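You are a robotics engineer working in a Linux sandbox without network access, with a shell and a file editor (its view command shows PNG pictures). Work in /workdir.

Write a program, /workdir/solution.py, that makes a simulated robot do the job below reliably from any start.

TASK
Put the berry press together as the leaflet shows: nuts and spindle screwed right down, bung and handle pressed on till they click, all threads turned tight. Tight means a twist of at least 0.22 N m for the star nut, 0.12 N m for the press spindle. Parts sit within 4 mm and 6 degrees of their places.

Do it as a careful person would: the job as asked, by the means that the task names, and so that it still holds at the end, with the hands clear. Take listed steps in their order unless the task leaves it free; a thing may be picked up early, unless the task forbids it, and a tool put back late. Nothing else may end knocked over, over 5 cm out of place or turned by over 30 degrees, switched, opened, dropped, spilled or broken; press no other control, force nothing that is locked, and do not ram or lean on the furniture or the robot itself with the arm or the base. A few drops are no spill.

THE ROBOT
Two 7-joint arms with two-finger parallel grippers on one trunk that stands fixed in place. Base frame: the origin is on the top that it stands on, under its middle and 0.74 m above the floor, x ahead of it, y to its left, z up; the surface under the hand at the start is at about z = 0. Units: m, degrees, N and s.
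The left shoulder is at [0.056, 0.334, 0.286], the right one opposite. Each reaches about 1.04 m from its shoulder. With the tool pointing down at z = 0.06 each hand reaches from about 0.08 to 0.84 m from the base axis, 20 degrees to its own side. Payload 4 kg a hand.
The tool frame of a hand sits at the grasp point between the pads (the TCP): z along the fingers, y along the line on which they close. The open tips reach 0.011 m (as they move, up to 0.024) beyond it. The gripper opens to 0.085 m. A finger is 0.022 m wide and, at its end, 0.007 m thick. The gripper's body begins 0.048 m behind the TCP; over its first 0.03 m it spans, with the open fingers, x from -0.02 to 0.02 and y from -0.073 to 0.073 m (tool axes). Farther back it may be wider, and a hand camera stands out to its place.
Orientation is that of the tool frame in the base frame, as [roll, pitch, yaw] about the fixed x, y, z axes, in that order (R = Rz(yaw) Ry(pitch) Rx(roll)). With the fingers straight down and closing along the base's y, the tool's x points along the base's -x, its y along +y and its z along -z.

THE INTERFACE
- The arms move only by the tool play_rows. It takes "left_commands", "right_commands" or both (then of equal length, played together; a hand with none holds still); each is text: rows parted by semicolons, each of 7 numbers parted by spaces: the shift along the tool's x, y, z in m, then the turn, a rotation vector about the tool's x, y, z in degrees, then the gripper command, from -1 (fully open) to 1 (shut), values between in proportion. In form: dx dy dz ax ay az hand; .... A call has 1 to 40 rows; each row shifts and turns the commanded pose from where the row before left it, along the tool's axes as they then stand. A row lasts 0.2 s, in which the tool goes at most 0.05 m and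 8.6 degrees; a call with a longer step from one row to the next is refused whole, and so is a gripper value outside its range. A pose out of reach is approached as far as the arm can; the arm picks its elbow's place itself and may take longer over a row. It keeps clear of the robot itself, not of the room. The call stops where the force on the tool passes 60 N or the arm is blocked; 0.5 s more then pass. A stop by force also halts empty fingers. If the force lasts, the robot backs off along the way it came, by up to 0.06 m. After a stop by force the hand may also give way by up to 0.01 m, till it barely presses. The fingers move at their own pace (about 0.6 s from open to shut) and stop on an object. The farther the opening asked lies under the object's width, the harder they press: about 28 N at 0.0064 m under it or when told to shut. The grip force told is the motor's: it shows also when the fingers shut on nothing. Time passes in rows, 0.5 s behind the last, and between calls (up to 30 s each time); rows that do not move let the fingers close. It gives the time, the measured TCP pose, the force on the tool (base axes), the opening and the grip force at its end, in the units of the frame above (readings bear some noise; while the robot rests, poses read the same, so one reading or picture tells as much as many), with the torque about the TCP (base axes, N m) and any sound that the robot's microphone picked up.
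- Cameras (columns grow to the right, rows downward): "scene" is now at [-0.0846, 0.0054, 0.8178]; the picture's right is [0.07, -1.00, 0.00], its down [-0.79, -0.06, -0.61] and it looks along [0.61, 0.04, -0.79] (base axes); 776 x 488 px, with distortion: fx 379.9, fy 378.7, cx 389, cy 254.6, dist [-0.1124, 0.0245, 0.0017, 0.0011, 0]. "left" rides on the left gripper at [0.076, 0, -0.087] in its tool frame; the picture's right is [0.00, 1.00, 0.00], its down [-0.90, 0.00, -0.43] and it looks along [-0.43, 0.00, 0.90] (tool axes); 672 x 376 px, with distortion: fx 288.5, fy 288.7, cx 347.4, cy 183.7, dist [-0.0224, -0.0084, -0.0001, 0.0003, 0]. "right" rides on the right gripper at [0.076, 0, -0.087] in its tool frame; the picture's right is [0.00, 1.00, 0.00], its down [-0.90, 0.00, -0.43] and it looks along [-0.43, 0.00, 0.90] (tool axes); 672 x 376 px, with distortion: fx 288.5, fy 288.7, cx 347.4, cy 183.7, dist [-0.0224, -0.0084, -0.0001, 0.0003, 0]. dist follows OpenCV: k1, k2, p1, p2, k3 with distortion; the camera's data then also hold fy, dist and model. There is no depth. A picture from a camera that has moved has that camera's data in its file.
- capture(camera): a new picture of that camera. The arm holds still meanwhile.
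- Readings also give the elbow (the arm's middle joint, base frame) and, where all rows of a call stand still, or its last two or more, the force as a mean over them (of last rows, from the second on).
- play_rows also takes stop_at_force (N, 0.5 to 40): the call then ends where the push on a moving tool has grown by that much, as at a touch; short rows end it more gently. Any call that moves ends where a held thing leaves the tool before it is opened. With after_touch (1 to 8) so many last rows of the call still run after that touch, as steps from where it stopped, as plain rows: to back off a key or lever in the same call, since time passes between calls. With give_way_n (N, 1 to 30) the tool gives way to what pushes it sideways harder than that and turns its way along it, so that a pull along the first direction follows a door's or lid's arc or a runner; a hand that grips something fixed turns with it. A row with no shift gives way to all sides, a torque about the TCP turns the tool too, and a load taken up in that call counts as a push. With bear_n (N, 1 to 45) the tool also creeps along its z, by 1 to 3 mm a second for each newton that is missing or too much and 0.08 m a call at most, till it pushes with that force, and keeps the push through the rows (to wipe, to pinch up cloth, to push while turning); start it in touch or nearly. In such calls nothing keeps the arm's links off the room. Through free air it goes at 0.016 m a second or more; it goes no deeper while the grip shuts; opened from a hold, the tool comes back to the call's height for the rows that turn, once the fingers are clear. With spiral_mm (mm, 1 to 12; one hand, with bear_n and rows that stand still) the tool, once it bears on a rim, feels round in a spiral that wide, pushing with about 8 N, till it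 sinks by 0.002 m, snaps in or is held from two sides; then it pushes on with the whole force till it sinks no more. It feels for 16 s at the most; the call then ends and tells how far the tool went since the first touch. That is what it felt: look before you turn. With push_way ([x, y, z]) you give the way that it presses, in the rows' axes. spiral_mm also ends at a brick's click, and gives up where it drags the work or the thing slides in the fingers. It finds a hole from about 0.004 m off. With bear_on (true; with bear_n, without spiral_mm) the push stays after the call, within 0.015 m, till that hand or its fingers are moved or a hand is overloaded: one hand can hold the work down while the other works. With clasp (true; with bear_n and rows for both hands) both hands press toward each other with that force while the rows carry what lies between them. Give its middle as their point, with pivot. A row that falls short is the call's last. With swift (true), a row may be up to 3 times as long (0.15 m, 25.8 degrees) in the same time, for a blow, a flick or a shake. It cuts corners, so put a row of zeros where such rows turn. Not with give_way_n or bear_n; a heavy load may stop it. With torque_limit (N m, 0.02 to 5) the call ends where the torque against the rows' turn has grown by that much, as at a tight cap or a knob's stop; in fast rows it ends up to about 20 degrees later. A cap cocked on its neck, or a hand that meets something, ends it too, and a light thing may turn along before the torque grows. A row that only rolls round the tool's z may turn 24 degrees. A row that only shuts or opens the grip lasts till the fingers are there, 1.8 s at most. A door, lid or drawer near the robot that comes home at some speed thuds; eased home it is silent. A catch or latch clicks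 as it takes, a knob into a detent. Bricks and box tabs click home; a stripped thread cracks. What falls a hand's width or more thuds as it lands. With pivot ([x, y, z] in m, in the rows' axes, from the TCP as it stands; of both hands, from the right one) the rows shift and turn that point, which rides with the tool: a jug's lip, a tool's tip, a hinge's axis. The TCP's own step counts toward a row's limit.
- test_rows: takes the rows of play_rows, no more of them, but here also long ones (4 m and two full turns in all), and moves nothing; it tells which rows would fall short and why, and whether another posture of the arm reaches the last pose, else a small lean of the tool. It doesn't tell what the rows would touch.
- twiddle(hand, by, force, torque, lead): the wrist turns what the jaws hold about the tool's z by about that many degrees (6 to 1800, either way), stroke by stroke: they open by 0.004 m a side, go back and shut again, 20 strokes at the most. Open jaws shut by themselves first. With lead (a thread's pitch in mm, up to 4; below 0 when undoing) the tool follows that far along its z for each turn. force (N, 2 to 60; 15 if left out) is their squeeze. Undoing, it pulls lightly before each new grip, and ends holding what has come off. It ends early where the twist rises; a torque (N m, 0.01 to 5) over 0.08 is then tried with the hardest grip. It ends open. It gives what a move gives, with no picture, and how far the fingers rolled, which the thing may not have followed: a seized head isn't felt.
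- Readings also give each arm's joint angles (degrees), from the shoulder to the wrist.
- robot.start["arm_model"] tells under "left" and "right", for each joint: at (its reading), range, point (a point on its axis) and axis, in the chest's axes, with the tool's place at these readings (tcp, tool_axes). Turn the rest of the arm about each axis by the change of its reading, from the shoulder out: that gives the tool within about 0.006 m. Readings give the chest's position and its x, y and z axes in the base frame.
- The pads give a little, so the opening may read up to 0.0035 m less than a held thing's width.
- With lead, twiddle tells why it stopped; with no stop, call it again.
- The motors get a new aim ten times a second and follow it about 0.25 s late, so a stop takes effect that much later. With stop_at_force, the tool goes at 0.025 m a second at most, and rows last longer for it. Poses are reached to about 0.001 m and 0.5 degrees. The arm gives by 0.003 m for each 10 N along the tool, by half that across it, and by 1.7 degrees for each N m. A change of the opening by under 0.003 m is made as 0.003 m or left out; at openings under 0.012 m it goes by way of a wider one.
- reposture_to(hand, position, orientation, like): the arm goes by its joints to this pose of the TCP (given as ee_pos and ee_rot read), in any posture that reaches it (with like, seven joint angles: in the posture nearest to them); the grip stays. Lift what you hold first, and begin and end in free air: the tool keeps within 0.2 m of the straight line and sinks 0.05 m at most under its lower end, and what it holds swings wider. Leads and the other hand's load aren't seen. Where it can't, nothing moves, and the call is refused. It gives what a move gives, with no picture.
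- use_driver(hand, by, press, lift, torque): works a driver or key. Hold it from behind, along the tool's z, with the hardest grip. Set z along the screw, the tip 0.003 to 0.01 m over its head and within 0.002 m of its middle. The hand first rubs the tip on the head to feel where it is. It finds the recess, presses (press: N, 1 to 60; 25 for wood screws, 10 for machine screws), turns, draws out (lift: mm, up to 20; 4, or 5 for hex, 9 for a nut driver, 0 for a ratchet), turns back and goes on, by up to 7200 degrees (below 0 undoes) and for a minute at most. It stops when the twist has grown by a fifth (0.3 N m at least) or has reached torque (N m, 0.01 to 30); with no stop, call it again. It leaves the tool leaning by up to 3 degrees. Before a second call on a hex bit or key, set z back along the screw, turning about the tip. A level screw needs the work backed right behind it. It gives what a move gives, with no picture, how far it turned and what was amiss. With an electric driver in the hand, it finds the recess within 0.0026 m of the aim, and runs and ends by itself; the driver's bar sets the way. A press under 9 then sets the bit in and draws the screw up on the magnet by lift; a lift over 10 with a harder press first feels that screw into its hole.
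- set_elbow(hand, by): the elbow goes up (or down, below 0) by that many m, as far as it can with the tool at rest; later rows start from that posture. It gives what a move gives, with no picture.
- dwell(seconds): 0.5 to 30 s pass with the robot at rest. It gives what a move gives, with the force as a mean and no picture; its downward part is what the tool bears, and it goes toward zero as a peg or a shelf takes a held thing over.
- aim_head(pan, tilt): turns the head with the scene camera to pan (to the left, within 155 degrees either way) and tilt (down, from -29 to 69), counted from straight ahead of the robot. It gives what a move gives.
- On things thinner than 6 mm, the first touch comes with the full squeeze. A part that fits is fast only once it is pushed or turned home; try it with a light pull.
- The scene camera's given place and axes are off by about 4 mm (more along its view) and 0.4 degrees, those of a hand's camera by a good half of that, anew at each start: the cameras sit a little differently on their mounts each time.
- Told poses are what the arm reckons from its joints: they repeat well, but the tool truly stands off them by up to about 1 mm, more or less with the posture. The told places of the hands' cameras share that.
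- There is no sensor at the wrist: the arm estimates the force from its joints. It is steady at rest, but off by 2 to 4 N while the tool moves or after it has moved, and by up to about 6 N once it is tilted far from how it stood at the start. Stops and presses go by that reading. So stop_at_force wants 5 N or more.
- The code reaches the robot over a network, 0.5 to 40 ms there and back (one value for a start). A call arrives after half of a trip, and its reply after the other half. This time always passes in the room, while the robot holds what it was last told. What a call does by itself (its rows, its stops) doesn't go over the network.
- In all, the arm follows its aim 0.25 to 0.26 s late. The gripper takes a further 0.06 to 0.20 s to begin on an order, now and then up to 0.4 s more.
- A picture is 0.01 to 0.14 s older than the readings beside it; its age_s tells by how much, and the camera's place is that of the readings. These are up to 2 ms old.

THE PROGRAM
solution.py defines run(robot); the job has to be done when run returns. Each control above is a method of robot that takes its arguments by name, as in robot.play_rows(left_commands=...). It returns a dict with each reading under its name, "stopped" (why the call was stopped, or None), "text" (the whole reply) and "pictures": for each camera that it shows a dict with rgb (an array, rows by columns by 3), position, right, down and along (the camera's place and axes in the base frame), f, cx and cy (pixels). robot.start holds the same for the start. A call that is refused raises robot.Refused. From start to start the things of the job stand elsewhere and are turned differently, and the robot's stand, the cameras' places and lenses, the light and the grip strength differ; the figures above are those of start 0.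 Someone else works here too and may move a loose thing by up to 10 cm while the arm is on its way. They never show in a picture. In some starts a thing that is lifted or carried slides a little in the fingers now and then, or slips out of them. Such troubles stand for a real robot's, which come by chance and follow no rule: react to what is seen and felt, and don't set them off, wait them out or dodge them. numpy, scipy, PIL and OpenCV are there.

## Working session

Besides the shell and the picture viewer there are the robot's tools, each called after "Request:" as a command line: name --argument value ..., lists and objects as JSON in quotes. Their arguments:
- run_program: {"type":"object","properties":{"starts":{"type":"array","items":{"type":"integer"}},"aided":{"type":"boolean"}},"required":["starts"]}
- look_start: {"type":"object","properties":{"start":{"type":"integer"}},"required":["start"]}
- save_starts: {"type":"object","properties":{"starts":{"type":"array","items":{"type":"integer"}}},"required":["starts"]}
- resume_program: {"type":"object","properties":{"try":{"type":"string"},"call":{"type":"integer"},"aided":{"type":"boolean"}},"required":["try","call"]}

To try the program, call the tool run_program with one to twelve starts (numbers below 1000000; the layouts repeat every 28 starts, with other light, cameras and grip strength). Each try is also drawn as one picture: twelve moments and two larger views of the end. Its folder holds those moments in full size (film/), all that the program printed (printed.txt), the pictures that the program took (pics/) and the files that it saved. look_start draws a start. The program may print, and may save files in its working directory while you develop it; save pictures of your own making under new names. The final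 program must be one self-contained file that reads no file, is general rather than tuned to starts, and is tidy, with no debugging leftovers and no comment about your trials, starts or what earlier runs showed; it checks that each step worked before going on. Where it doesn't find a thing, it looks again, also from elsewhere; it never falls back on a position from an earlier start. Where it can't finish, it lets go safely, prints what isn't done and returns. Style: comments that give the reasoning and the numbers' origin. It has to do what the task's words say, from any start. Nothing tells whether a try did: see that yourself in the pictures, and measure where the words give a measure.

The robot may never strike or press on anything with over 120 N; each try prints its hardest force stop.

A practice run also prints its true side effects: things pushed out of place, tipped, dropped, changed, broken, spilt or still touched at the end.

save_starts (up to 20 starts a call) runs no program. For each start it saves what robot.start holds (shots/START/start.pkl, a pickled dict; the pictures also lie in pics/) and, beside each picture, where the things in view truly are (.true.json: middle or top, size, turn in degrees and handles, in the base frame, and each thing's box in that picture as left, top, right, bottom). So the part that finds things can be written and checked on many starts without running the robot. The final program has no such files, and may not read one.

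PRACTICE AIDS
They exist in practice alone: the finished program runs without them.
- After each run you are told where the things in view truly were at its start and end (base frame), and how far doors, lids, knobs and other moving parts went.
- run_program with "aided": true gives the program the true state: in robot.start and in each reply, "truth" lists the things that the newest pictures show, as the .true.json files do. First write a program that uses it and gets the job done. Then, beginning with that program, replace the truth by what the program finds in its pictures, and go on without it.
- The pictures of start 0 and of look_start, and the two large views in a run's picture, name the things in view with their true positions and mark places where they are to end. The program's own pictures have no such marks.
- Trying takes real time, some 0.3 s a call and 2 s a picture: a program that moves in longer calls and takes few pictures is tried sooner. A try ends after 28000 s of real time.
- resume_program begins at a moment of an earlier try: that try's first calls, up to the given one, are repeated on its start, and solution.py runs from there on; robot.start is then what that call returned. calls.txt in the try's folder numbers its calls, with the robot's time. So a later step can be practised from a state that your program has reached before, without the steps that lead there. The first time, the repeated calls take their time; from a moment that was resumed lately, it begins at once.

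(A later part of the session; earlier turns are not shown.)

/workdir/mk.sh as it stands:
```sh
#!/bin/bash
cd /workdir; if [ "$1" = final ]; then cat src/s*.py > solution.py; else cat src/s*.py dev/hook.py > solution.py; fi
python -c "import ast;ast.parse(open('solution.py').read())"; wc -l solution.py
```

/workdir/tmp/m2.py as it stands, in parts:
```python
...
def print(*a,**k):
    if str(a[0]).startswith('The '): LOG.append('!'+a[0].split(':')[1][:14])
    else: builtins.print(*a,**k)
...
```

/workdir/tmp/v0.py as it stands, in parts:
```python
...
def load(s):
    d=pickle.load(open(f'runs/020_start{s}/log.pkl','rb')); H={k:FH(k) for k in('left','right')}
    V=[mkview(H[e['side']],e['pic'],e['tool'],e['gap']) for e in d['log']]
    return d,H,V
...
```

Request:
run_program --starts '[1021,1053,1082,1111,1140,1171]' --aided false

```text
start 1021: the program ran to its end; ended at 1399 s after 488 calls; force stops 0; side effects: none; picture: runs/042_start1021/film.png
truly, at the start (base frame, m): berry press base middle [0.526, -0.062, 0.089], turned 18.0 degrees; drain plate middle [0.555, -0.29, 0.024], turned -148.0 degrees; press basket middle [0.547, -0.434, 0.052], turned 94.0 degrees; wooden ram middle [0.374, -0.443, 0.055], turned 78.0 degrees; press yoke middle [0.509, 0.205, 0.02], turned 87.0 degrees; spacer sleeve middle [0.403, 0.133, 0.075], turned 85.0 degrees; spacer sleeve middle [0.409, 0.203, 0.075], turned 85.0 degrees; star nut middle [0.602, 0.117, 0.02], turned 85.0 degrees; star nut middle [0.566, 0.207, 0.02], turned 129.0 degrees; press spindle middle [0.363, 0.304, 0.019], turned 160.0 degrees; press handle middle [0.495, 0.382, 0.021], turned -55.0 degrees; outlet bung middle [0.615, 0.296, 0.018], turned -17.0 degrees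; press fittings board middle [0.511, 0.235, 0.02], turned 85.0 degrees; berry press leaflet middle [0.175, -0.035, 0.133], turned 94.0 degrees; press parts board middle [0.481, -0.364, 0.005], turned 94.0 degrees
truly, at the end (base frame, m): berry press base middle [0.526, -0.061, 0.089], turned 18.0 degrees; drain plate middle [0.52, -0.044, 0.037], turned -108.0 degrees; press basket middle [0.521, -0.043, 0.071], turned 173.0 degrees; wooden ram middle [0.519, -0.043, 0.098], turned 123.0 degrees; press yoke middle [0.519, -0.045, 0.161], turned 18.0 degrees; spacer sleeve middle [0.44, -0.07, 0.084], turned 56.0 degrees; spacer sleeve middle [0.601, -0.017, 0.084], turned 55.0 degrees; star nut middle [0.439, -0.071, 0.177], turned -66.0 degrees; star nut middle [0.601, -0.017, 0.177], turned 113.0 degrees; press spindle middle [0.519, -0.045, 0.19], turned -98.0 degrees; press handle middle [0.519, -0.045, 0.234], turned -162.0 degrees; outlet bung middle [0.544, -0.117, 0.046], turned 134.0 degrees
The ram: it has slid in the fingers.
The star nut: it has slid in the fingers.
The press is put together.

start 1053: the program ran to its end; ended at 1637 s after 604 calls; force stops 0; side effects: none; picture: runs/042_start1053/film.png
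truly, at the start (base frame, m): berry press base middle [0.506, 0.101, 0.089], turned 52.0 degrees; drain plate middle [0.406, -0.137, 0.024], turned 44.0 degrees; press basket middle [0.26, -0.183, 0.052], turned 45.0 degrees; wooden ram middle [0.301, -0.042, 0.055], turned 39.0 degrees; press yoke middle [0.715, 0.276, 0.02], turned 43.0 degrees; spacer sleeve middle [0.589, 0.299, 0.075], turned 41.0 degrees; spacer sleeve middle [0.642, 0.345, 0.075], turned 41.0 degrees; star nut middle [0.719, 0.148, 0.02], turned 41.0 degrees; star nut middle [0.797, 0.213, 0.02], turned 1.0 degrees; press spindle middle [0.726, 0.462, 0.019], turned 105.0 degrees; press handle middle [0.906, 0.351, 0.013], turned -177.0 degrees; outlet bung middle [0.876, 0.232, 0.018], turned -92.0 degrees; berry press leaflet middle [0.318, 0.284, 0.133], turned 45.0 degrees; press parts board middle [0.305, -0.141, 0.005], turned 44.0 degrees
truly, at the end (base frame, m): berry press base middle [0.506, 0.101, 0.089], turned 52.0 degrees; drain plate middle [0.491, 0.113, 0.037], turned 55.0 degrees; press basket middle [0.492, 0.112, 0.071], turned 114.0 degrees; wooden ram middle [0.49, 0.111, 0.098], turned 71.0 degrees; press yoke middle [0.492, 0.112, 0.161], turned 52.0 degrees; spacer sleeve middle [0.544, 0.179, 0.084], turned 28.0 degrees; spacer sleeve middle [0.439, 0.045, 0.084], turned -1.0 degrees; star nut middle [0.544, 0.179, 0.177], turned 19.0 degrees; star nut middle [0.439, 0.046, 0.177], turned -92.0 degrees; press spindle middle [0.492, 0.112, 0.19], turned 67.0 degrees; press handle middle [0.492, 0.112, 0.234], turned 52.0 degrees
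truly, parts that move: citrus press lever turns from 80 (shut) to 0 (open) degrees: 80 at the start, 80 to 80 on the way, 80 at the end
The star nut: it has left the fingers.
The spindle: it doesn't lie as it was seen before.
The spindle: it has slid in the fingers.
The press is put together.

start 1082: the program ran to its end; ended at 1465 s after 539 calls; force stops 0; side effects: none; picture: runs/042_start1082/film.png
truly, at the start (base frame, m): berry press base middle [0.525, 0.082, 0.089], turned -144.0 degrees; drain plate middle [0.444, -0.147, 0.024], turned 50.0 degrees; press basket middle [0.372, -0.29, 0.052], turned -115.0 degrees; wooden ram middle [0.234, -0.097, 0.055], turned 105.0 degrees; press yoke middle [0.749, 0.331, 0.02], turned -135.0 degrees; spacer sleeve middle [0.608, 0.267, 0.075], turned 45.0 degrees; spacer sleeve middle [0.658, 0.317, 0.075], turned 45.0 degrees; star nut middle [0.749, 0.125, 0.02], turned 45.0 degrees; star nut middle [0.808, 0.215, 0.02], turned -161.0 degrees; press spindle middle [0.692, 0.387, 0.021], turned 58.0 degrees; press handle middle [0.894, 0.346, 0.021], turned -76.0 degrees; outlet bung middle [0.858, 0.189, 0.018], turned 29.0 degrees; berry press leaflet middle [0.399, 0.376, 0.133], turned 45.0 degrees; press parts board middle [0.343, -0.161, 0.005], turned 50.0 degrees; press fittings board middle [0.756, 0.274, 0.02], turned 45.0 degrees
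truly, at the end (base frame, m): berry press base middle [0.525, 0.082, 0.089], turned -143.0 degrees; drain plate middle [0.536, 0.068, 0.037], turned 36.0 degrees; press basket middle [0.536, 0.068, 0.071], turned -95.0 degrees; wooden ram middle [0.536, 0.069, 0.098], turned 142.0 degrees; press yoke middle [0.535, 0.067, 0.161], turned -143.0 degrees; spacer sleeve middle [0.467, 0.016, 0.084], turned 15.0 degrees; spacer sleeve middle [0.603, 0.118, 0.084], turned 15.0 degrees; star nut middle [0.468, 0.017, 0.177], turned 11.0 degrees; star nut middle [0.604, 0.118, 0.177], turned -110.0 degrees; press spindle middle [0.535, 0.067, 0.19], turned 94.0 degrees; press handle middle [0.535, 0.067, 0.234], turned -143.0 degrees; outlet bung middle [0.49, 0.129, 0.046], turned -68.0 degrees
truly, parts that move: citrus press lever turns from 80 (shut) to 0 (open) degrees: 80 at the start, 80 to 80 on the way, 80 at the end
The spindle: it doesn't lie as it was seen before.
The press is put together.

start 1111: the program ran to its end; ended at 1465 s after 536 calls; force stops 0; side effects: none; picture: runs/042_start1111/film.png
truly, at the start (base frame, m): berry press base middle [0.561, 0.04, 0.089], turned -66.0 degrees; drain plate middle [0.468, -0.175, 0.024], turned -59.0 degrees; press basket middle [0.305, -0.232, 0.052], turned 167.0 degrees; wooden ram middle [0.327, -0.048, 0.055], turned 75.0 degrees; press yoke middle [0.72, 0.27, 0.02], turned 45.0 degrees; spacer sleeve middle [0.594, 0.288, 0.075], turned 43.0 degrees; spacer sleeve middle [0.645, 0.336, 0.075], turned 43.0 degrees; star nut middle [0.716, 0.162, 0.02], turned -92.0 degrees; star nut middle [0.785, 0.194, 0.02], turned 43.0 degrees; press spindle middle [0.717,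 0.466, 0.015], turned 72.0 degrees; press handle middle [0.937, 0.381, 0.012], turned -75.0 degrees; outlet bung middle [0.814, 0.262, 0.018], turned -70.0 degrees; press parts board middle [0.332, -0.141, 0.005], turned 45.0 degrees; berry press leaflet middle [0.293, 0.284, 0.133], turned 52.0 degrees; press fittings board middle [0.742, 0.291, 0.02], turned 43.0 degrees
truly, at the end (base frame, m): berry press base middle [0.561, 0.04, 0.089], turned -66.0 degrees; drain plate middle [0.578, 0.048, 0.037], turned -37.0 degrees; press basket middle [0.578, 0.049, 0.071], turned 179.0 degrees; wooden ram middle [0.578, 0.048, 0.098], turned 109.0 degrees; press yoke middle [0.578, 0.048, 0.161], turned -66.0 degrees; spacer sleeve middle [0.612, -0.029, 0.084], turned 23.0 degrees; spacer sleeve middle [0.543, 0.125, 0.084], turned 18.0 degrees; star nut middle [0.543, 0.125, 0.177], turned 151.0 degrees; star nut middle [0.612, -0.03, 0.177], turned 90.0 degrees; press spindle middle [0.578, 0.048, 0.19], turned 173.0 degrees; press handle middle [0.578, 0.048, 0.234], turned 114.0 degrees; outlet bung middle [0.508, 0.017, 0.046], turned 80.0 degrees
truly, parts that move: citrus press lever turns from 80 (shut) to 0 (open) degrees: 80 at the start, 80 to 80 on the way, 80 at the end
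The handle: it has slid in the fingers.
The press is put together.

start 1140: the program ran to its end; ended at 1347 s after 469 calls; force stops 0; side effects: none; picture: runs/042_start1140/film.png
truly, at the start (base frame, m): berry press base middle [0.487, 0.042, 0.089], turned 88.0 degrees; drain plate middle [0.449, -0.179, 0.024], turned 56.0 degrees; press basket middle [0.638, -0.332, 0.052], turned 80.0 degrees; wooden ram middle [0.474, -0.341, 0.055], turned 157.0 degrees; press yoke middle [0.518, 0.292, 0.02], turned 92.0 degrees; spacer sleeve middle [0.418, 0.213, 0.075], turned 90.0 degrees; spacer sleeve middle [0.418, 0.283, 0.075], turned 90.0 degrees; star nut middle [0.618, 0.212, 0.02], turned 90.0 degrees; star nut middle [0.584, 0.297, 0.02], turned 68.0 degrees; press spindle middle [0.385, 0.406, 0.021], turned 73.0 degrees; press handle middle [0.557, 0.454, 0.021], turned -13.0 degrees; outlet bung middle [0.647, 0.404, 0.018], turned 11.0 degrees; press fittings board middle [0.518, 0.322, 0.02], turned 90.0 degrees; berry press leaflet middle [0.214, -0.037, 0.133], turned 93.0 degrees; press parts board middle [0.55, -0.27, 0.005], turned 87.0 degrees
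truly, at the end (base frame, m): berry press base middle [0.487, 0.042, 0.089], turned 88.0 degrees; drain plate middle [0.469, 0.043, 0.037], turned 100.0 degrees; press basket middle [0.469, 0.044, 0.071], turned 88.0 degrees; wooden ram middle [0.469, 0.043, 0.098], turned -165.0 degrees; press yoke middle [0.469, 0.042, 0.161], turned 87.0 degrees; spacer sleeve middle [0.464, -0.043, 0.084], turned 76.0 degrees; spacer sleeve middle [0.473, 0.127, 0.084], turned 73.0 degrees; star nut middle [0.465, -0.042, 0.177], turned 55.0 degrees; star nut middle [0.472, 0.128, 0.177], turned 0.0 degrees; press spindle middle [0.469, 0.042, 0.19], turned -136.0 degrees; press handle middle [0.469, 0.042, 0.234], turned -93.0 degrees; outlet bung middle [0.545, 0.039, 0.046], turned 110.0 degrees
truly, parts that move: citrus press lever turns from 80 (shut) to 0 (open) degrees: 80 at the start, 80 to 80 on the way, 80 at the end
The drain plate: the fingers have closed to 0 mm, not 22.
The press is put together.

start 1171: the program ran to its end; ended at 1608 s after 645 calls; force stops 0; side effects: none; picture: runs/042_start1171/film.png
truly, at the start (base frame, m): berry press base middle [0.469, 0.02, 0.089], turned -175.0 degrees; drain plate middle [0.64, -0.2, 0.024], turned 92.0 degrees; press basket middle [0.626, -0.343, 0.052], turned -174.0 degrees; wooden ram middle [0.462, -0.275, 0.055], turned -146.0 degrees; press yoke middle [0.55, 0.296, 0.02], turned 94.0 degrees; spacer sleeve middle [0.452, 0.213, 0.075], turned 92.0 degrees; spacer sleeve middle [0.45, 0.283, 0.075], turned 92.0 degrees; star nut middle [0.612, 0.226, 0.02], turned 38.0 degrees; star nut middle [0.631, 0.296, 0.02], turned 88.0 degrees; press spindle middle [0.424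, 0.393, 0.021], turned -13.0 degrees; press handle middle [0.542, 0.526, 0.012], turned -159.0 degrees; outlet bung middle [0.679, 0.336, 0.018], turned 135.0 degrees; berry press leaflet middle [0.226, 0.019, 0.133], turned 90.0 degrees; press fittings board middle [0.549, 0.326, 0.02], turned 92.0 degrees
truly, at the end (base frame, m): berry press base middle [0.469, 0.02, 0.089], turned -175.0 degrees; drain plate middle [0.47, 0.002, 0.037], turned 117.0 degrees; press basket middle [0.471, 0.002, 0.071], turned -127.0 degrees; wooden ram middle [0.47, 0.001, 0.098], turned -114.0 degrees; press yoke middle [0.47, 0.002, 0.161], turned 5.0 degrees; spacer sleeve middle [0.385, -0.006, 0.084], turned 68.0 degrees; star nut middle [0.555, 0.009, 0.177], turned -90.0 degrees; star nut middle [0.386, -0.006, 0.177], turned 35.0 degrees; press spindle middle [0.47, 0.002, 0.19], turned 128.0 degrees; press handle middle [0.47, 0.002, 0.234], turned 5.0 degrees; outlet bung middle [0.463, 0.078, 0.046], turned 153.0 degrees
truly, parts that move: citrus press lever turns from 80 (shut) to 0 (open) degrees: 80 at the start, 80 to 80 on the way, 80 at the end
The spindle: it doesn't lie as it was seen before.
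The handle: it has slid in the fingers.
The handle: it has slid in the fingers.
The handle: the right arm refuses: it found no way there; nothing moved.
The handle: the right arm refuses: it found no way there; nothing moved.
The handle: the right arm refuses: it found no way there; nothing moved.
The handle: the right arm refuses: it found no way there; nothing moved.
The handle: the right arm refuses: it found no way there; nothing moved.
The handle: the right arm refuses: it found no way there; nothing moved.
The press is put together.
```

View /workdir/runs/042_start1171/film.png

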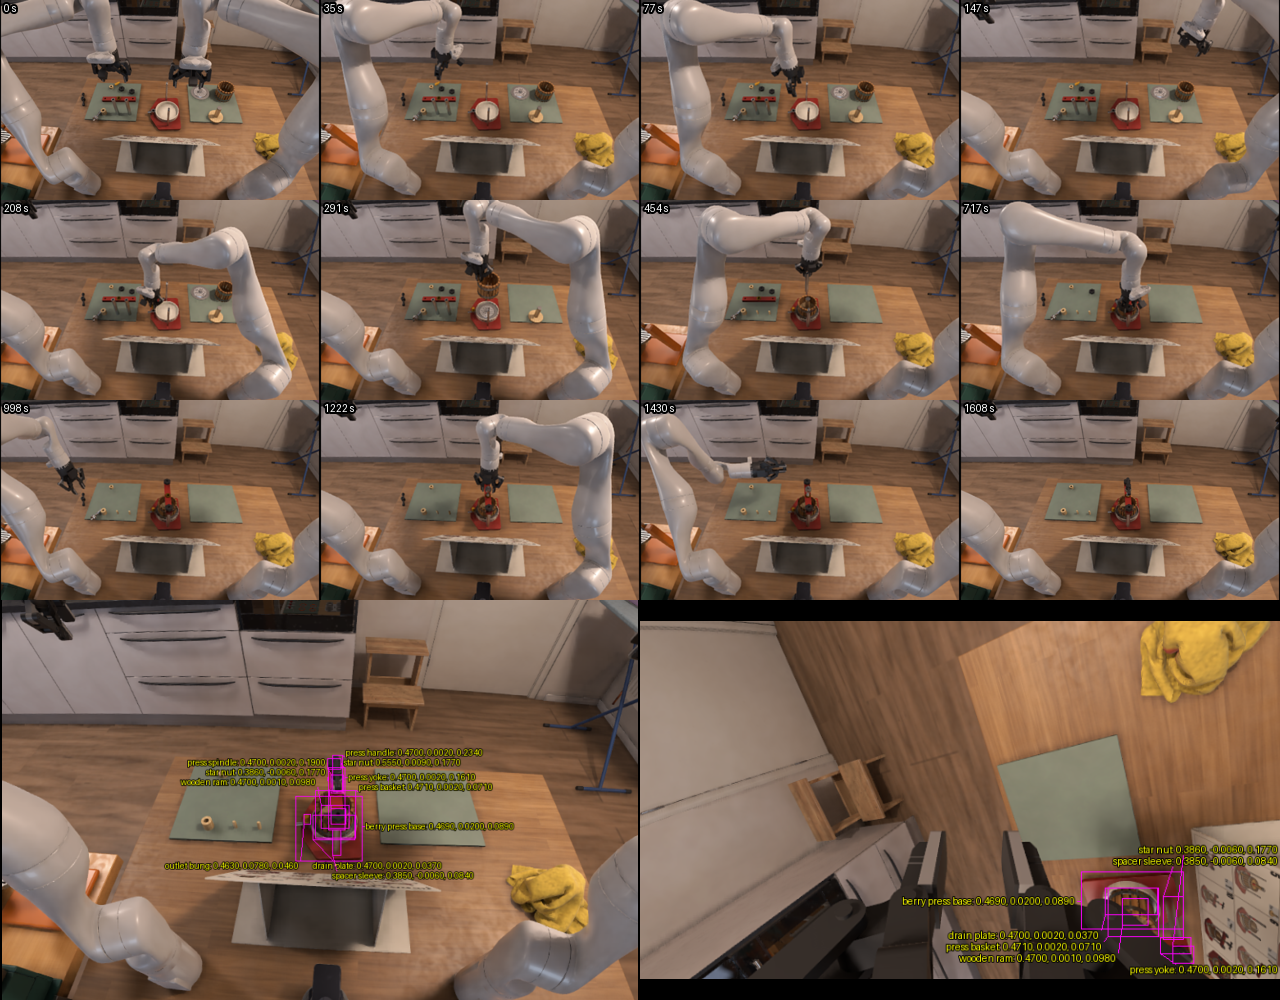

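View /workdir/runs/042_start1053/film.png

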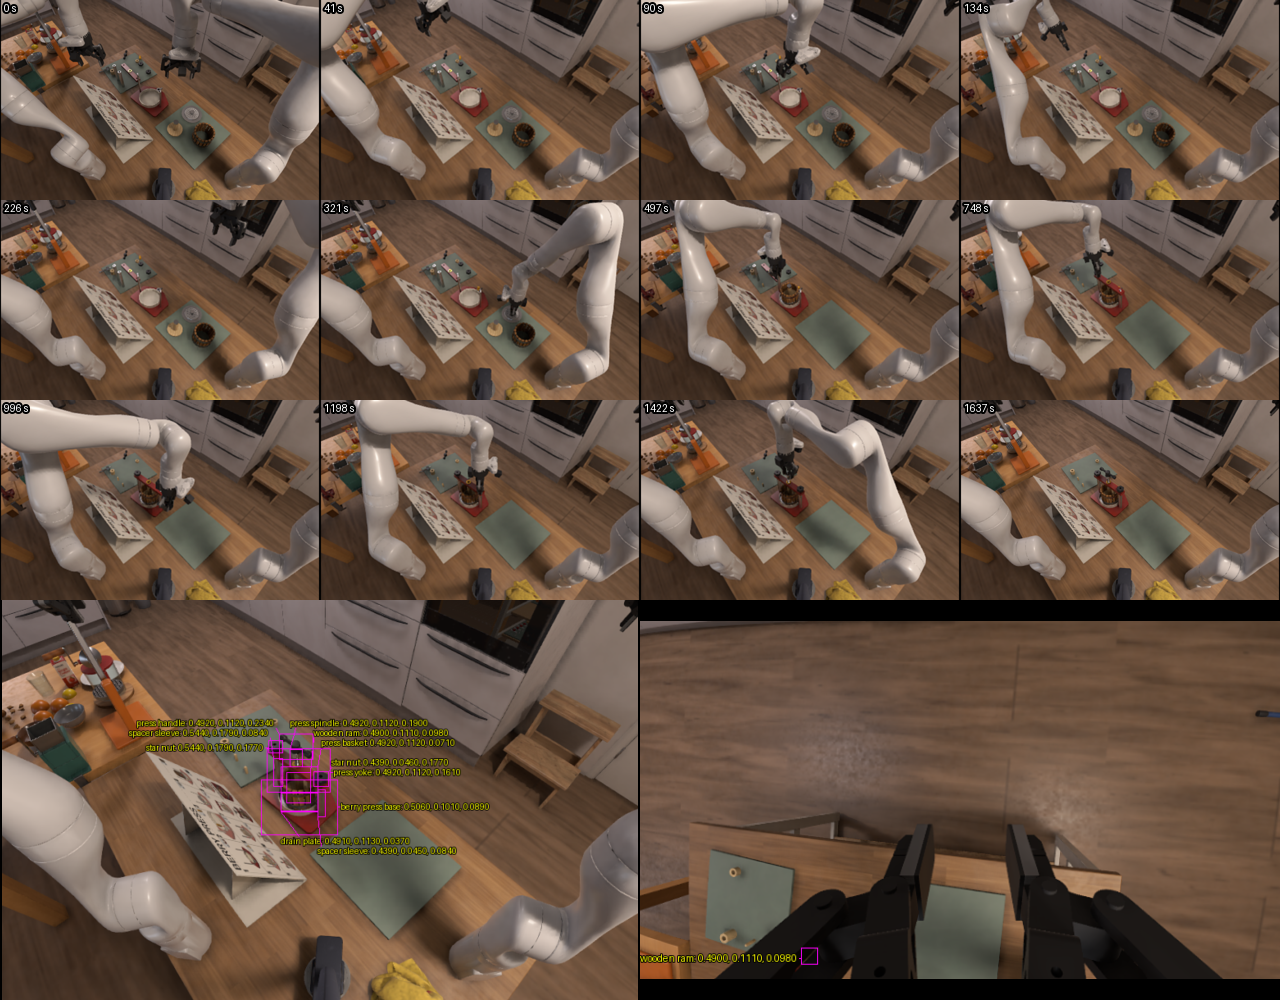

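```bash
cd /workdir && ls runs/042_start1171 runs/042_start1171/film && ls runs/042_start1171/pics | tail -30 | tr '\n' ' ' && tail -n 135 runs/042_start1171/calls.txt | cut -c1-230 | head -100
```

```text
runs/042_start1171:
calls.txt
film
film.png
pics
printed.txt
solution.py

runs/042_start1171/film:
00_0s.png
01_35s.png
02_77s.png
03_147s.png
04_208s.png
05_291s.png
06_454s.png
07_717s.png
08_998s.png
09_1222s.png
10_1430s.png
11_1608s.png
589_left.json 589_left.png 598_left.json 598_left.png 603_right.json 603_right.png 608_left.json 608_left.png 623_left.json 623_left.png 630_right.json 630_right.png 645_right.json 645_right.png 651_right.json 651_right.png 656_right.json 656_right.png 661_left.json 661_left.png 663_right.json 663_right.png 672_left.json 672_left.png 681_left.json 681_left.png 684_left.json 684_left.png 699_left.json 699_left.png 492 1386.0 s reposture_to
493 1387.0 s dwell
494 1387.0 s capture
495 1388.0 s play_rows
496 1391.1 s play_rows
497 1392.0 s play_rows
498 1394.9 s play_rows
499 1396.0 s dwell
500 1396.0 s capture
501 1400.2 s reposture_to
502 1402.4 s reposture_to
503 1404.7 s reposture_to
504 1406.8 s reposture_to
505 1407.8 s dwell
506 1407.8 s capture
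507 1408.7 s play_rows
508 1411.6 s reposture_to
509 1413.4 s reposture_to
510 1414.6 s reposture_to
511 1415.6 s dwell
512 1415.6 s capture
513 1418.1 s reposture_to
514 1420.5 s reposture_to
515 1424.2 s reposture_to
516 1425.2 s dwell
517 1425.2 s capture
518 1427.9 s reposture_to
519 1430.2 s reposture_to
520 1431.4 s reposture_to
521 1432.4 s dwell
522 1432.4 s capture
523 1433.3 s play_rows
524 1436.2 s reposture_to
525 1438.0 s reposture_to
526 1439.3 s reposture_to
527 1440.3 s dwell
528 1440.3 s capture
529 1442.8 s reposture_to
530 1445.1 s reposture_to
531 1448.2 s reposture_to
532 1449.2 s dwell
533 1449.2 s capture
534 1452.1 s reposture_to
535 1454.5 s reposture_to
536 1455.8 s reposture_to
537 1456.8 s dwell
538 1456.8 s capture
539 1457.7 s play_rows
540 1460.5 s reposture_to
541 1462.3 s reposture_to
542 1463.5 s reposture_to
543 1465.8 s reposture_to
544 1468.2 s reposture_to
545 1471.6 s reposture_to
546 1473.8 s reposture_to
547 1476.0 s reposture_to
548 1478.5 s reposture_to
549 1479.5 s dwell
550 1479.5 s capture
551 1482.5 s reposture_to
552 1484.9 s reposture_to
553 1487.4 s reposture_to
554 1489.7 s reposture_to
555 1492.0 s reposture_to
556 1493.0 s dwell
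557 1493.0 s capture
558 1496.1 s reposture_to
559 1498.3 s reposture_to
560 1500.7 s reposture_to
561 1503.0 s reposture_to
562 1505.4 s reposture_to
563 1513.3 s play_rows
564 1514.2 s play_rows
565 1516.1 s play_rows
566 1519.5 s reposture_to
567 1521.8 s reposture_to
568 1522.7 s play_rows
569 1525.9 s reposture_to
570 1526.9 s dwell
571 1526.9 s capture
572 1528.0 s play_rows
573 1531.1 s play_rows
574 1532.2 s play_rows
575 1535.2 s play_rows
576 1536.2 s dwell
577 1536.2 s capture
578 1541.4 s reposture_to
579 1546.0 s reposture_to
580 1547.2 s reposture_to
581 1548.2 s dwell
582 1548.2 s capture
583 1549.3 s play_rows
584 1552.2 s reposture_to
585 1555.0 s reposture_to
586 1556.0 s dwell
587 1556.0 s capture
588 1557.0 s dwell
589 1557.0 s capture
590 1558.1 s play_rows
591 1561.2 s play_rows
```

```bash
cd /workdir && python - <<'E'
import json,glob,os,numpy as np
d='runs/042_start1171/pics/'
fs=sorted(glob.glob(d+'*.json'))
print(json.load(open(fs[-1])).keys())
for f in fs[-26:]:
    j=json.load(open(f)); print(os.path.basename(f), np.round(j['position'],3), np.round(j['along'],2))
E
cat runs/042_start1171/printed.txt | tail -12; ls runs/042_start1053/pics/*.png | xargs -n1 basename | tr '\n' ' '
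```

```text
dict_keys(['position', 'right', 'down', 'along', 'f', 'cx', 'cy', 'fy', 'dist', 'model', 'age_s'])
503_left.json [0.603 0.244 0.25 ] [-0.14 -0.99  0.02]
512_left.json [0.603 0.244 0.25 ] [-0.14 -0.99  0.02]
517_right.json [0.425 0.14  0.425] [ 0.8 -0.  -0.6]
522_left.json [0.603 0.244 0.25 ] [-0.14 -0.99  0.02]
537_left.json [ 0.488 -0.23   0.189] [ 0.09  0.44 -0.89]
545_right.json [ 0.262 -0.198  0.324] [ 0.8 -0.  -0.6]
557_left.json [ 0.49  -0.228  0.192] [ 0.07  0.43 -0.9 ]
563_left.json [ 0.491 -0.226  0.182] [ 0.07  0.41 -0.91]
569_left.json [0.603 0.244 0.25 ] [-0.14 -0.99  0.03]
578_left.json [0.603 0.244 0.25 ] [-0.14 -0.99  0.03]
583_right.json [ 0.436 -0.002  0.374] [ 0.71  0.6  -0.38]
589_left.json [0.603 0.244 0.25 ] [-0.14 -0.99  0.03]
598_left.json [0.603 0.244 0.25 ] [-0.14 -0.99  0.03]
603_right.json [0.425 0.14  0.426] [ 0.8 -0.  -0.6]
608_left.json [0.603 0.244 0.25 ] [-0.14 -0.99  0.03]
623_left.json [ 0.49 -0.23  0.19] [ 0.08  0.44 -0.89]
630_right.json [ 0.262 -0.198  0.322] [ 0.8 -0.  -0.6]
645_right.json [ 0.516 -0.08   0.19 ] [-0.07 -0.42 -0.9 ]
651_right.json [ 0.516 -0.078  0.181] [-0.07 -0.41 -0.91]
656_right.json [ 0.526 -0.172  0.088] [0.44 0.88 0.17]
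661_left.json [0.72  0.093 0.169] [-0.44 -0.88 -0.18]
663_right.json [ 0.526 -0.172  0.088] [0.44 0.88 0.17]
672_left.json [0.716 0.023 0.17 ] [-0.44 -0.88 -0.17]
681_left.json [ 0.393 -0.005  0.369] [ 0.44  0.04 -0.9 ]
684_left.json [ 0.395 -0.005  0.363] [ 0.44  0.04 -0.9 ]
699_left.json [ 0.392 -0.004  0.402] [ 0.45  0.04 -0.89]
The spindle: it doesn't lie as it was seen before.
The handle: it has slid in the fingers.
The handle: it has slid in the fingers.
The handle: the right arm refuses: it found no way there; nothing moved.
The handle: the right arm refuses: it found no way there; nothing moved.
The handle: the right arm refuses: it found no way there; nothing moved.
The handle: the right arm refuses: it found no way there; nothing moved.
The handle: the right arm refuses: it found no way there; nothing moved.
The handle: the right arm refuses: it found no way there; nothing moved.
The press is put together.
000_left.png 000_right.png 000_scene.png 002_left.png 004_right.png 012_left.png 020_right.png 023_scene.png 028_left.png 032_left.png 036_left.png 042_right.png 046_right.png 051_left.png 055_left.png 061_left.png 067_right.png 071_right.png 076_right.png 082_left.png 086_left.png 090_left.png 095_left.png 099_left.png 102_left.png 108_right.png 112_right.png 115_right.png 123_left.png 130_left.png 135_left.png 139_right.png 141_left.png 151_right.png 156_right.png 160_right.png 174_right.png 180_right.png 187_right.png 192_right.png 196_right.png 202_right.png 212_left.png 219_left.png 224_left.png 227_left.png 234_left.png 240_left.png 247_left.png 252_left.png 255_left.png 262_left.png 267_left.png 274_left.png 279_left.png 282_left.png 291_left.png 295_left.png 302_left.png 307_left.png 310_left.png 319_left.png 323_left.png 329_left.png 334_left.png 338_left.png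 344_left.png 348_left.png 354_left.png 359_left.png 362_left.png 382_left.png 386_left.png 392_left.png 398_left.png 401_left.png 404_left.png 410_right.png 413_right.png 416_right.png 424_left.png 429_left.png 436_right.png 439_right.png 442_right.png 445_right.png 453_left.png 458_left.png 464_left.png 470_left.png 476_left.png 479_left.png 499_left.png 504_left.png 507_left.png 510_left.png 513_left.png 517_left.png 522_left.png 526_left.png 532_left.png 536_left.png 541_right.png 543_left.png 545_left.png 552_left.png 558_right.png 560_left.png 570_right.png 575_right.png 578_right.png 597_right.png 606_left.png 612_left.png 619_left.png 625_right.png 627_left.png 635_right.png 640_right.png 643_right.png 658_right.png 
```

```bash
cd /workdir && cat dev/hook.py | cut -c1-170 | head -130
```

```text
# ---- dev hook (not part of the final program)
import pickle as _pickle, time as _time, traceback as _tb, os as _os
_LOG = open("log.txt", "w"); _REC = []; _S = dict(clock=0.0, n=0, ov=0, truth=[])
np.set_printoptions(linewidth=200, suppress=True, precision=1)
def _log(*a):
    print(f"[{_S['clock']:6.0f} #{_S['n']:3d} c{_time.process_time():4.0f}]", *a, file=_LOG, flush=True)
def _slim(r):
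    r = dict(r)
    if r.get("pictures"):
        r["pictures"] = {k: {**p, "rgb": cv2.imencode(".png", p["rgb"])[1]} for k, p in r["pictures"].items()}
    return r
class _Robot:
    def __init__(s, robot):
        s.r, s.start, s.Refused = robot, robot.start, robot.Refused
        _REC.append(("start", {}, _slim(robot.start)))
    def __getattr__(s, name):
        def call(**k):
            _S["n"] += 1
            try:
                r = getattr(s.r, name)(**k)
            except s.Refused as e:
                _REC.append((name, k, str(e))); _log("REFUSED", name, np.array(k.get("position", 0)) * 1e3, e); raise
            _REC.append((name, k, _slim(r))); _S["clock"] = r.get("clock", _S["clock"])
            if r.get("truth") and name == "capture": _S["truth"] = r["truth"]
            extra = [l[:48] for l in r["text"].splitlines() if l.startswith(("heard", "stopped", "fingers rolled", "spiral", "felt"))]
            side = k.get("hand") or ("left" if "left_commands" in k else "right")
            if extra or name == "twiddle" or "bear_n" in k:
                _log("   ", name, {a: b for a, b in k.items() if not a.endswith("commands") and a not in ("like", "push_way")}, extra,
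                     "p", np.array(r[side + "_ee_pos"]) * 1e3, "F", np.array(r[side + "_force"]), "gap", round(r[side + "_finger_gap"] * 1e3, 1))
            return r
        return call
def _draw(view, items, tag, crop=True):
    c = view.project(apply(items[0][1], items[0][0].middle))[0]
    r = max(50, min(190, 0.75 * items[0][0].size * view.K[0, 0] / norm(view.T[:3, 3] - apply(items[0][1], items[0][0].middle)[0])))
    scale, o = 200 / r, c - r
    im = cv2.warpAffine(view.rgb[..., ::-1].copy(), np.c_[np.eye(2) * scale, -o * scale], (400, 400), flags=cv2.INTER_CUBIC)
    for k, (shape, T) in enumerate(items):
        P, D = view.edges(shape, T)
        for u, v in (view.project(apply(T, P)) - o) * scale:
            if abs(u) < 1e4 and abs(v) < 1e4: cv2.circle(im, (int(round(u)), int(round(v))), 1, [(0, 255, 0), (255, 255, 0), (255, 0, 255)][k % 3], -1)
    _S["ov"] += 1
    cv2.putText(im, f"{_S['ov']} #{_S['n']} {tag}", (4, 16), 0, 0.5, (0, 0, 255), 2)
    cv2.imwrite(f"ov{_S['ov']:03d}.jpg", im)
def _err(thing, T):
    key = {"bung": "outlet bung", "base": "press base"}.get(thing.name, thing.name)
    m = apply(T, thing.shape.middle)[0]
    c = [np.array(t["centre"]) for t in _S["truth"] if key in t["name"] and "centre" in t]
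    return f"mid {m * 1e3} tilt {angle(T[:3, 2], Z):.0f}" + (f" err {(m - min(c, key=lambda c: norm(c - m))) * 1e3}" if c else "")
def _delta(A, B):
    D = inverse(A) @ B
    return f"d {(B[:3, 3] - A[:3, 3]) * 1e3} r {Rotation.from_matrix(B[:3, :3] @ A[:3, :3].T).as_rotvec(degrees=True)}"
def _wrap(owner, name, after=None, before=None):
    f = owner[name] if isinstance(owner, dict) else getattr(owner, name)
    def g(*a, **k):
        m = before(*a, **k) if before else None
        try:
            r = f(*a, **k)
        except Trouble as e:
            if not getattr(e, "told", 0): e.told = 1; _log("TROUBLE in", name, ":", e)
            raise
        except Exception as e:
            if not getattr(e, "told", 0): e.told = 1; _log("EXCEPTION", _tb.format_exc())
            raise
        if after:
            try: after(r, m, *a, **k)
            except Exception: _log("hook error", _tb.format_exc())
        return r
    owner.__setitem__(name, g) if isinstance(owner, dict) else setattr(owner, name, g)
_G = globals()
def _a_search(r, m, room, thing, views, centre, radius):
    _log(f"  search {thing.name} r{radius:.2f} n{len(views)} -> {r[0]:.2f}", _err(thing, r[1]) if r[1] is not None else "")
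    _S["views"] = views
_wrap(_G, "search", _a_search)
def _a_support(r, m, thing, T, views, others=(), least=0): _S["sup"] = r; _S["sups"] = _S.get("sups", [])[-30:] + [(r, T, views)]
_wrap(_G, "support", _a_support)
def _a_held(r, m, hand, views, reach=14):
    _log(f"  HELD2 {hand.load.name} {r[0]:.2f} vs grip", _delta(inverse(hand.grip.T) @ hand.grip.contact, r[1] @ hand.grip.contact), _err(hand.load, hand.T @ r[1]))
    for view in views: _draw(view, [(hand.load.shape, hand.T @ r[1])], f"held2 {r[0]:.2f}")
_wrap(_G, "fit_held", _a_held)
def _a_track(r, m, hand, view):
    sc, T, _ = _S["sups"][-1]
    _log(f"  held {hand.load.name} {sc:.2f} {'SLID' if r is None else ''} vs grip", _delta(inverse(hand.grip.T) @ hand.grip.contact, inverse(hand.T) @ T @ hand.grip.conta
    _draw(view, [(hand.load.shape, T)], f"held {sc:.2f}")
_wrap(_G, "track_held", _a_track, lambda *a: _S.update(sups=[]))
def _a_seated(r, m, room, part, views):
    o = part.offset(r[1])
    _log(f"  seated {part.name} n{len(views)} {r[0]:.2f} off {o[0] * 1e3:.1f} {o[1] * 1e3:.1f} {o[2]:.1f}", _err(part, r[1]))
    _draw(views[-1], [(part.shape, r[1])], f"seated {r[0]:.2f}")
_wrap(_G, "fit_seated", _a_seated)
_wrap(_G, "fit_mount", lambda r, m, views, things=(): _log("  mount", views[0].hand.side, _delta(MOUNT, r)))
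def _b_confirm(s, hand, part): _S["sups"] = []; return part.T
def _a_confirm(r, m, s, hand, part):
    sc, T, views = _S["sups"][0]
    _log(f"  confirm {part.name} {sc:.2f}", _delta(m @ pose(p=part.shape.middle), part.T @ pose(p=part.shape.middle)), _err(part, part.T))
    _draw(views[0], [(part.shape, part.T)], f"confirm {sc:.2f}")
_wrap(Job, "confirm", _a_confirm, _b_confirm)
def _b_press(s, hand, view): return s.press.T
def _a_press(r, m, s, hand, view):
    _log(f"  press {_S['sup']:.2f}", _delta(m, s.press.T), "at", s.press.T[:3, 3] * 1e3)
    _draw(view, [(s.press.shape, s.press.T)], f"press {_S['sup']:.2f}")
_wrap(Job, "refit_press", _a_press, _b_press)
def _a_pick(r, m, hands, part, *a):
    _log("  pick", part.name, r and (r[0].side, round(r[2].width * 1e3), r[2].T[:3, 3] * 1e3, r[2].T[:3, 2], "lean", round(angle((part.T @ r[1] @ r[2].T)[:3, 2], -Z))))
_wrap(_G, "picking", _a_pick)
_wrap(Hand, "close_on", lambda r, m, s, part, grip: _log(f"  closed {s.side} {s.gap * 1e3:.1f} of {grip.width * 1e3:.0f}"))
def _a_insert(r, m, s, hand, plan):
    o = hand.load.offset(hand.T @ hand.hold); _log(f"  inserted off {o[0] * 1e3:.1f} {(o[1] - hand.load.touch) * 1e3:.1f} {o[2]:.1f} cost {plan[0]:.0f}")
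_wrap(Job, "insert", _a_insert)
for _n in "pass_over put_down locate press_home screw_home survey finish".split():
    _wrap(Job, _n, None, lambda *a, _n=_n: _log(" ", _n))
_STATES = {}
def _b_attempt(s, part):
    _log("ATTEMPT", part.name)
    K = {v: k for k, v in _G.items() if isinstance(v, Kind)}
    _STATES[_S["n"]] = dict(things=[(t.name, K[t.kind], t.T, getattr(t, "last", None)) for t in s.room.ground[1:] + s.room.things], todo=len(s.todo),
        mounts=[h.mount for h in s.hands], loads=[h.load and (h.grip.T, h.grip.contact, h.grip.width, h.hold) for h in s.hands])
    _pickle.dump(_STATES, open("states.pkl", "wb"))
_wrap(Job, "attempt", None, _b_attempt)
_wrap(Job, "verify", lambda r, m, s, part, views: _log("DONE", part.name))
_run = run
def run(robot):
    try:
        _run(_Robot(robot))
    except Exception:
        _log(_tb.format_exc()); print(_tb.format_exc()[-600:])
    finally:
        _log("END"); _pickle.dump(_REC, open("rec.pkl", "wb"))
```

```bash
cd /workdir && grep -c REFUSED runs/0{34,35,36,37,40,41}_*/log.txt | grep -v ':0' ; grep -h "refuses" runs/0{34,35,36,37,40,41}_*/printed.txt | sort | uniq -c; grep -h REFUSED runs/0{34,35,36,37,40,41}_*/log.txt | cut -c1-150 | head -40; python - <<'E'
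import cv2,numpy as np
a=[cv2.imread(f'/workdir/runs/042_start1171/pics/{n}.png') for n in ('503_left','517_right','699_left')]
b=[cv2.imread(f'/workdir/runs/042_start1053/pics/{n}.png') for n in ('174_right','545_left','658_right')]
cv2.imwrite('/workdir/tmp/m.png',np.vstack([np.hstack([x,y]) for x,y in zip(a,b)]))
E
```

```text
runs/034_start46/log.txt:1
runs/034_start75/log.txt:4
runs/035_start107/log.txt:3
runs/035_start136/log.txt:2
runs/036_start259/log.txt:3
runs/040_start631/log.txt:1
[   256 #100 c  92] REFUSED reposture_to [647.3 201.1 180. ] it found no way there; nothing moved
[  1122 #411 c 135] REFUSED reposture_to [311.7  72.2 195.1] it found no way there; nothing moved
[  1123 #413 c 135] REFUSED reposture_to [311.7  72.2 195.1] it found no way there; nothing moved
[  1392 #476 c 156] REFUSED reposture_to [407.3 199.9 229.9] it found no way there; nothing moved
[  1393 #478 c 156] REFUSED reposture_to [407.3 199.9 229.9] it found no way there; nothing moved
[  1069 #376 c 118] REFUSED reposture_to [520.9 192.6 125.6] it found no way there; nothing moved
[  1331 #439 c 133] REFUSED reposture_to [672.3 -73.  144. ] it found no way there; nothing moved
[  1333 #441 c 133] REFUSED reposture_to [672.3 -73.  144. ] it found no way there; nothing moved
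[   932 #381 c 143] REFUSED reposture_to [311.7  72.2 195.1] it found no way there; nothing moved
[   933 #383 c 143] REFUSED reposture_to [311.7  72.2 195.1] it found no way there; nothing moved
[    69 # 32 c  12] REFUSED reposture_to [ 78.2 -50.6 329.2] it found no way there; nothing moved
[    70 # 34 c  12] REFUSED reposture_to [ 78.2 -50.6 329.2] it found no way there; nothing moved
[    72 # 36 c  12] REFUSED reposture_to [ 78.2 -50.6 329.2] it found no way there; nothing moved
[   207 # 87 c  81] REFUSED reposture_to [398.3 107.1 331.2] it found no way there; nothing moved
```

View /workdir/tmp/m.png

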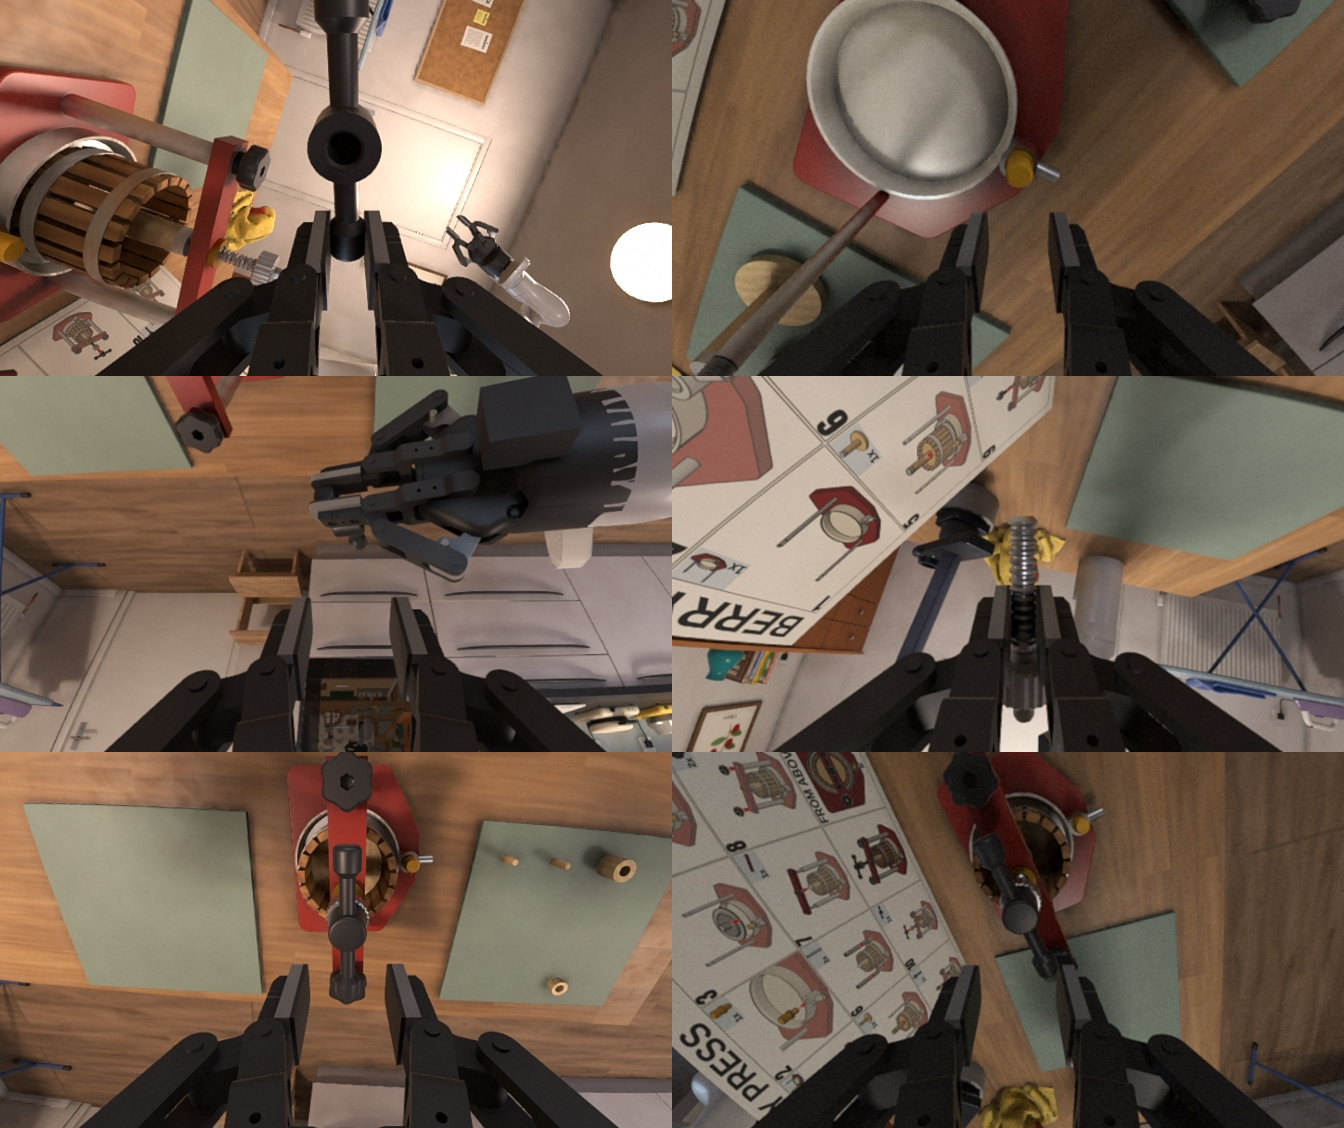

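```bash
cd /workdir && cp solution.py dev/final_042.py && ./mk.sh
```

```text
2087 solution.py
```

Request:
run_program --starts '[1171,1200]' --aided true

```text
start 1171: the program ran to its end; ended at 1453 s after 554 calls; force stops 0; side effects: none; picture: runs/043_start1171/film.png
truly, at the start (base frame, m): berry press base middle [0.469, 0.02, 0.089], turned -175.0 degrees; drain plate middle [0.64, -0.2, 0.024], turned 92.0 degrees; press basket middle [0.626, -0.343, 0.052], turned -174.0 degrees; wooden ram middle [0.462, -0.275, 0.055], turned -146.0 degrees; press yoke middle [0.55, 0.296, 0.02], turned 94.0 degrees; spacer sleeve middle [0.452, 0.213, 0.075], turned 92.0 degrees; spacer sleeve middle [0.45, 0.283, 0.075], turned 92.0 degrees; star nut middle [0.612, 0.226, 0.02], turned 38.0 degrees; star nut middle [0.631, 0.296, 0.02], turned 88.0 degrees; press spindle middle [0.424, 0.393, 0.021], turned -13.0 degrees; press handle middle [0.542, 0.526, 0.012], turned -159.0 degrees; outlet bung middle [0.679, 0.336, 0.018], turned 135.0 degrees; berry press leaflet middle [0.226, 0.019, 0.133], turned 90.0 degrees; press fittings board middle [0.549, 0.326, 0.02], turned 92.0 degrees
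truly, at the end (base frame, m): berry press base middle [0.469, 0.02, 0.089], turned -175.0 degrees; drain plate middle [0.471, 0.002, 0.037], turned 117.0 degrees; press basket middle [0.471, 0.001, 0.071], turned -126.0 degrees; wooden ram middle [0.47, 0.002, 0.098], turned -117.0 degrees; press yoke middle [0.47, 0.002, 0.161], turned 5.0 degrees; spacer sleeve middle [0.385, -0.006, 0.084], turned 69.0 degrees; star nut middle [0.555, 0.009, 0.177], turned -93.0 degrees; star nut middle [0.386, -0.006, 0.177], turned 37.0 degrees; press spindle middle [0.47, 0.002, 0.19], turned 130.0 degrees; press handle middle [0.47, 0.002, 0.234], turned 5.0 degrees; outlet bung middle [0.463, 0.078, 0.046], turned 154.0 degrees
truly, parts that move: citrus press lever turns from 80 (shut) to 0 (open) degrees: 80 at the start, 80 to 80 on the way, 80 at the end
The spindle: it doesn't lie as it was seen before.
The handle: the right arm refuses: it found no way there; nothing moved.
The handle: the right arm refuses: it found no way there; nothing moved.
The handle: the right arm refuses: it found no way there; nothing moved.
The press is put together.

start 1200: the program ran to its end; ended at 1591 s after 566 calls; force stops 0; side effects: none; picture: runs/043_start1200/film.png
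truly, at the start (base frame, m): berry press base middle [0.565, 0.058, 0.089], turned -31.0 degrees; drain plate middle [0.398, -0.131, 0.024], turned -131.0 degrees; press basket middle [0.306, -0.222, 0.052], turned 44.0 degrees; wooden ram middle [0.251, -0.075, 0.055], turned 149.0 degrees; press yoke middle [0.728, 0.255, 0.02], turned 47.0 degrees; spacer sleeve middle [0.601, 0.269, 0.075], turned 45.0 degrees; spacer sleeve middle [0.651, 0.318, 0.075], turned 45.0 degrees; star nut middle [0.808, 0.109, 0.014], turned -127.0 degrees; star nut middle [0.776, 0.218, 0.02], turned -66.0 degrees; press spindle middle [0.753, 0.408, 0.021], turned -120.0 degrees; press handle middle [0.833, 0.359, 0.021], turned 135.0 degrees; outlet bung middle [0.916, 0.25, 0.018], turned 65.0 degrees; berry press leaflet middle [0.359, 0.355, 0.133], turned 40.0 degrees; press parts board middle [0.318, -0.127, 0.005], turned 44.0 degrees; press fittings board middle [0.75, 0.276, 0.02], turned 45.0 degrees
truly, at the end (base frame, m): berry press base middle [0.565, 0.058, 0.089], turned -31.0 degrees; drain plate middle [0.575, 0.074, 0.037], turned -145.0 degrees; press basket middle [0.574, 0.073, 0.071], turned -89.0 degrees; wooden ram middle [0.575, 0.073, 0.098], turned -171.0 degrees; press yoke middle [0.574, 0.074, 0.161], turned 149.0 degrees; spacer sleeve middle [0.648, 0.029, 0.084], turned -35.0 degrees; spacer sleeve middle [0.501, 0.118, 0.084], turned 16.0 degrees; star nut middle [0.502, 0.118, 0.177], turned 27.0 degrees; star nut middle [0.647, 0.03, 0.177], turned -71.0 degrees; press spindle middle [0.574, 0.074, 0.19], turned 104.0 degrees; press handle middle [0.574, 0.074, 0.234], turned 149.0 degrees; outlet bung middle [0.535, 0.008, 0.046],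 turned 64.0 degrees
truly, parts that move: citrus press lever turns from 80 (shut) to 0 (open) degrees: 80 at the start, 80 to 80 on the way, 80 at the end
The basket: it doesn't lie as it was seen before.
The press is put together.
```

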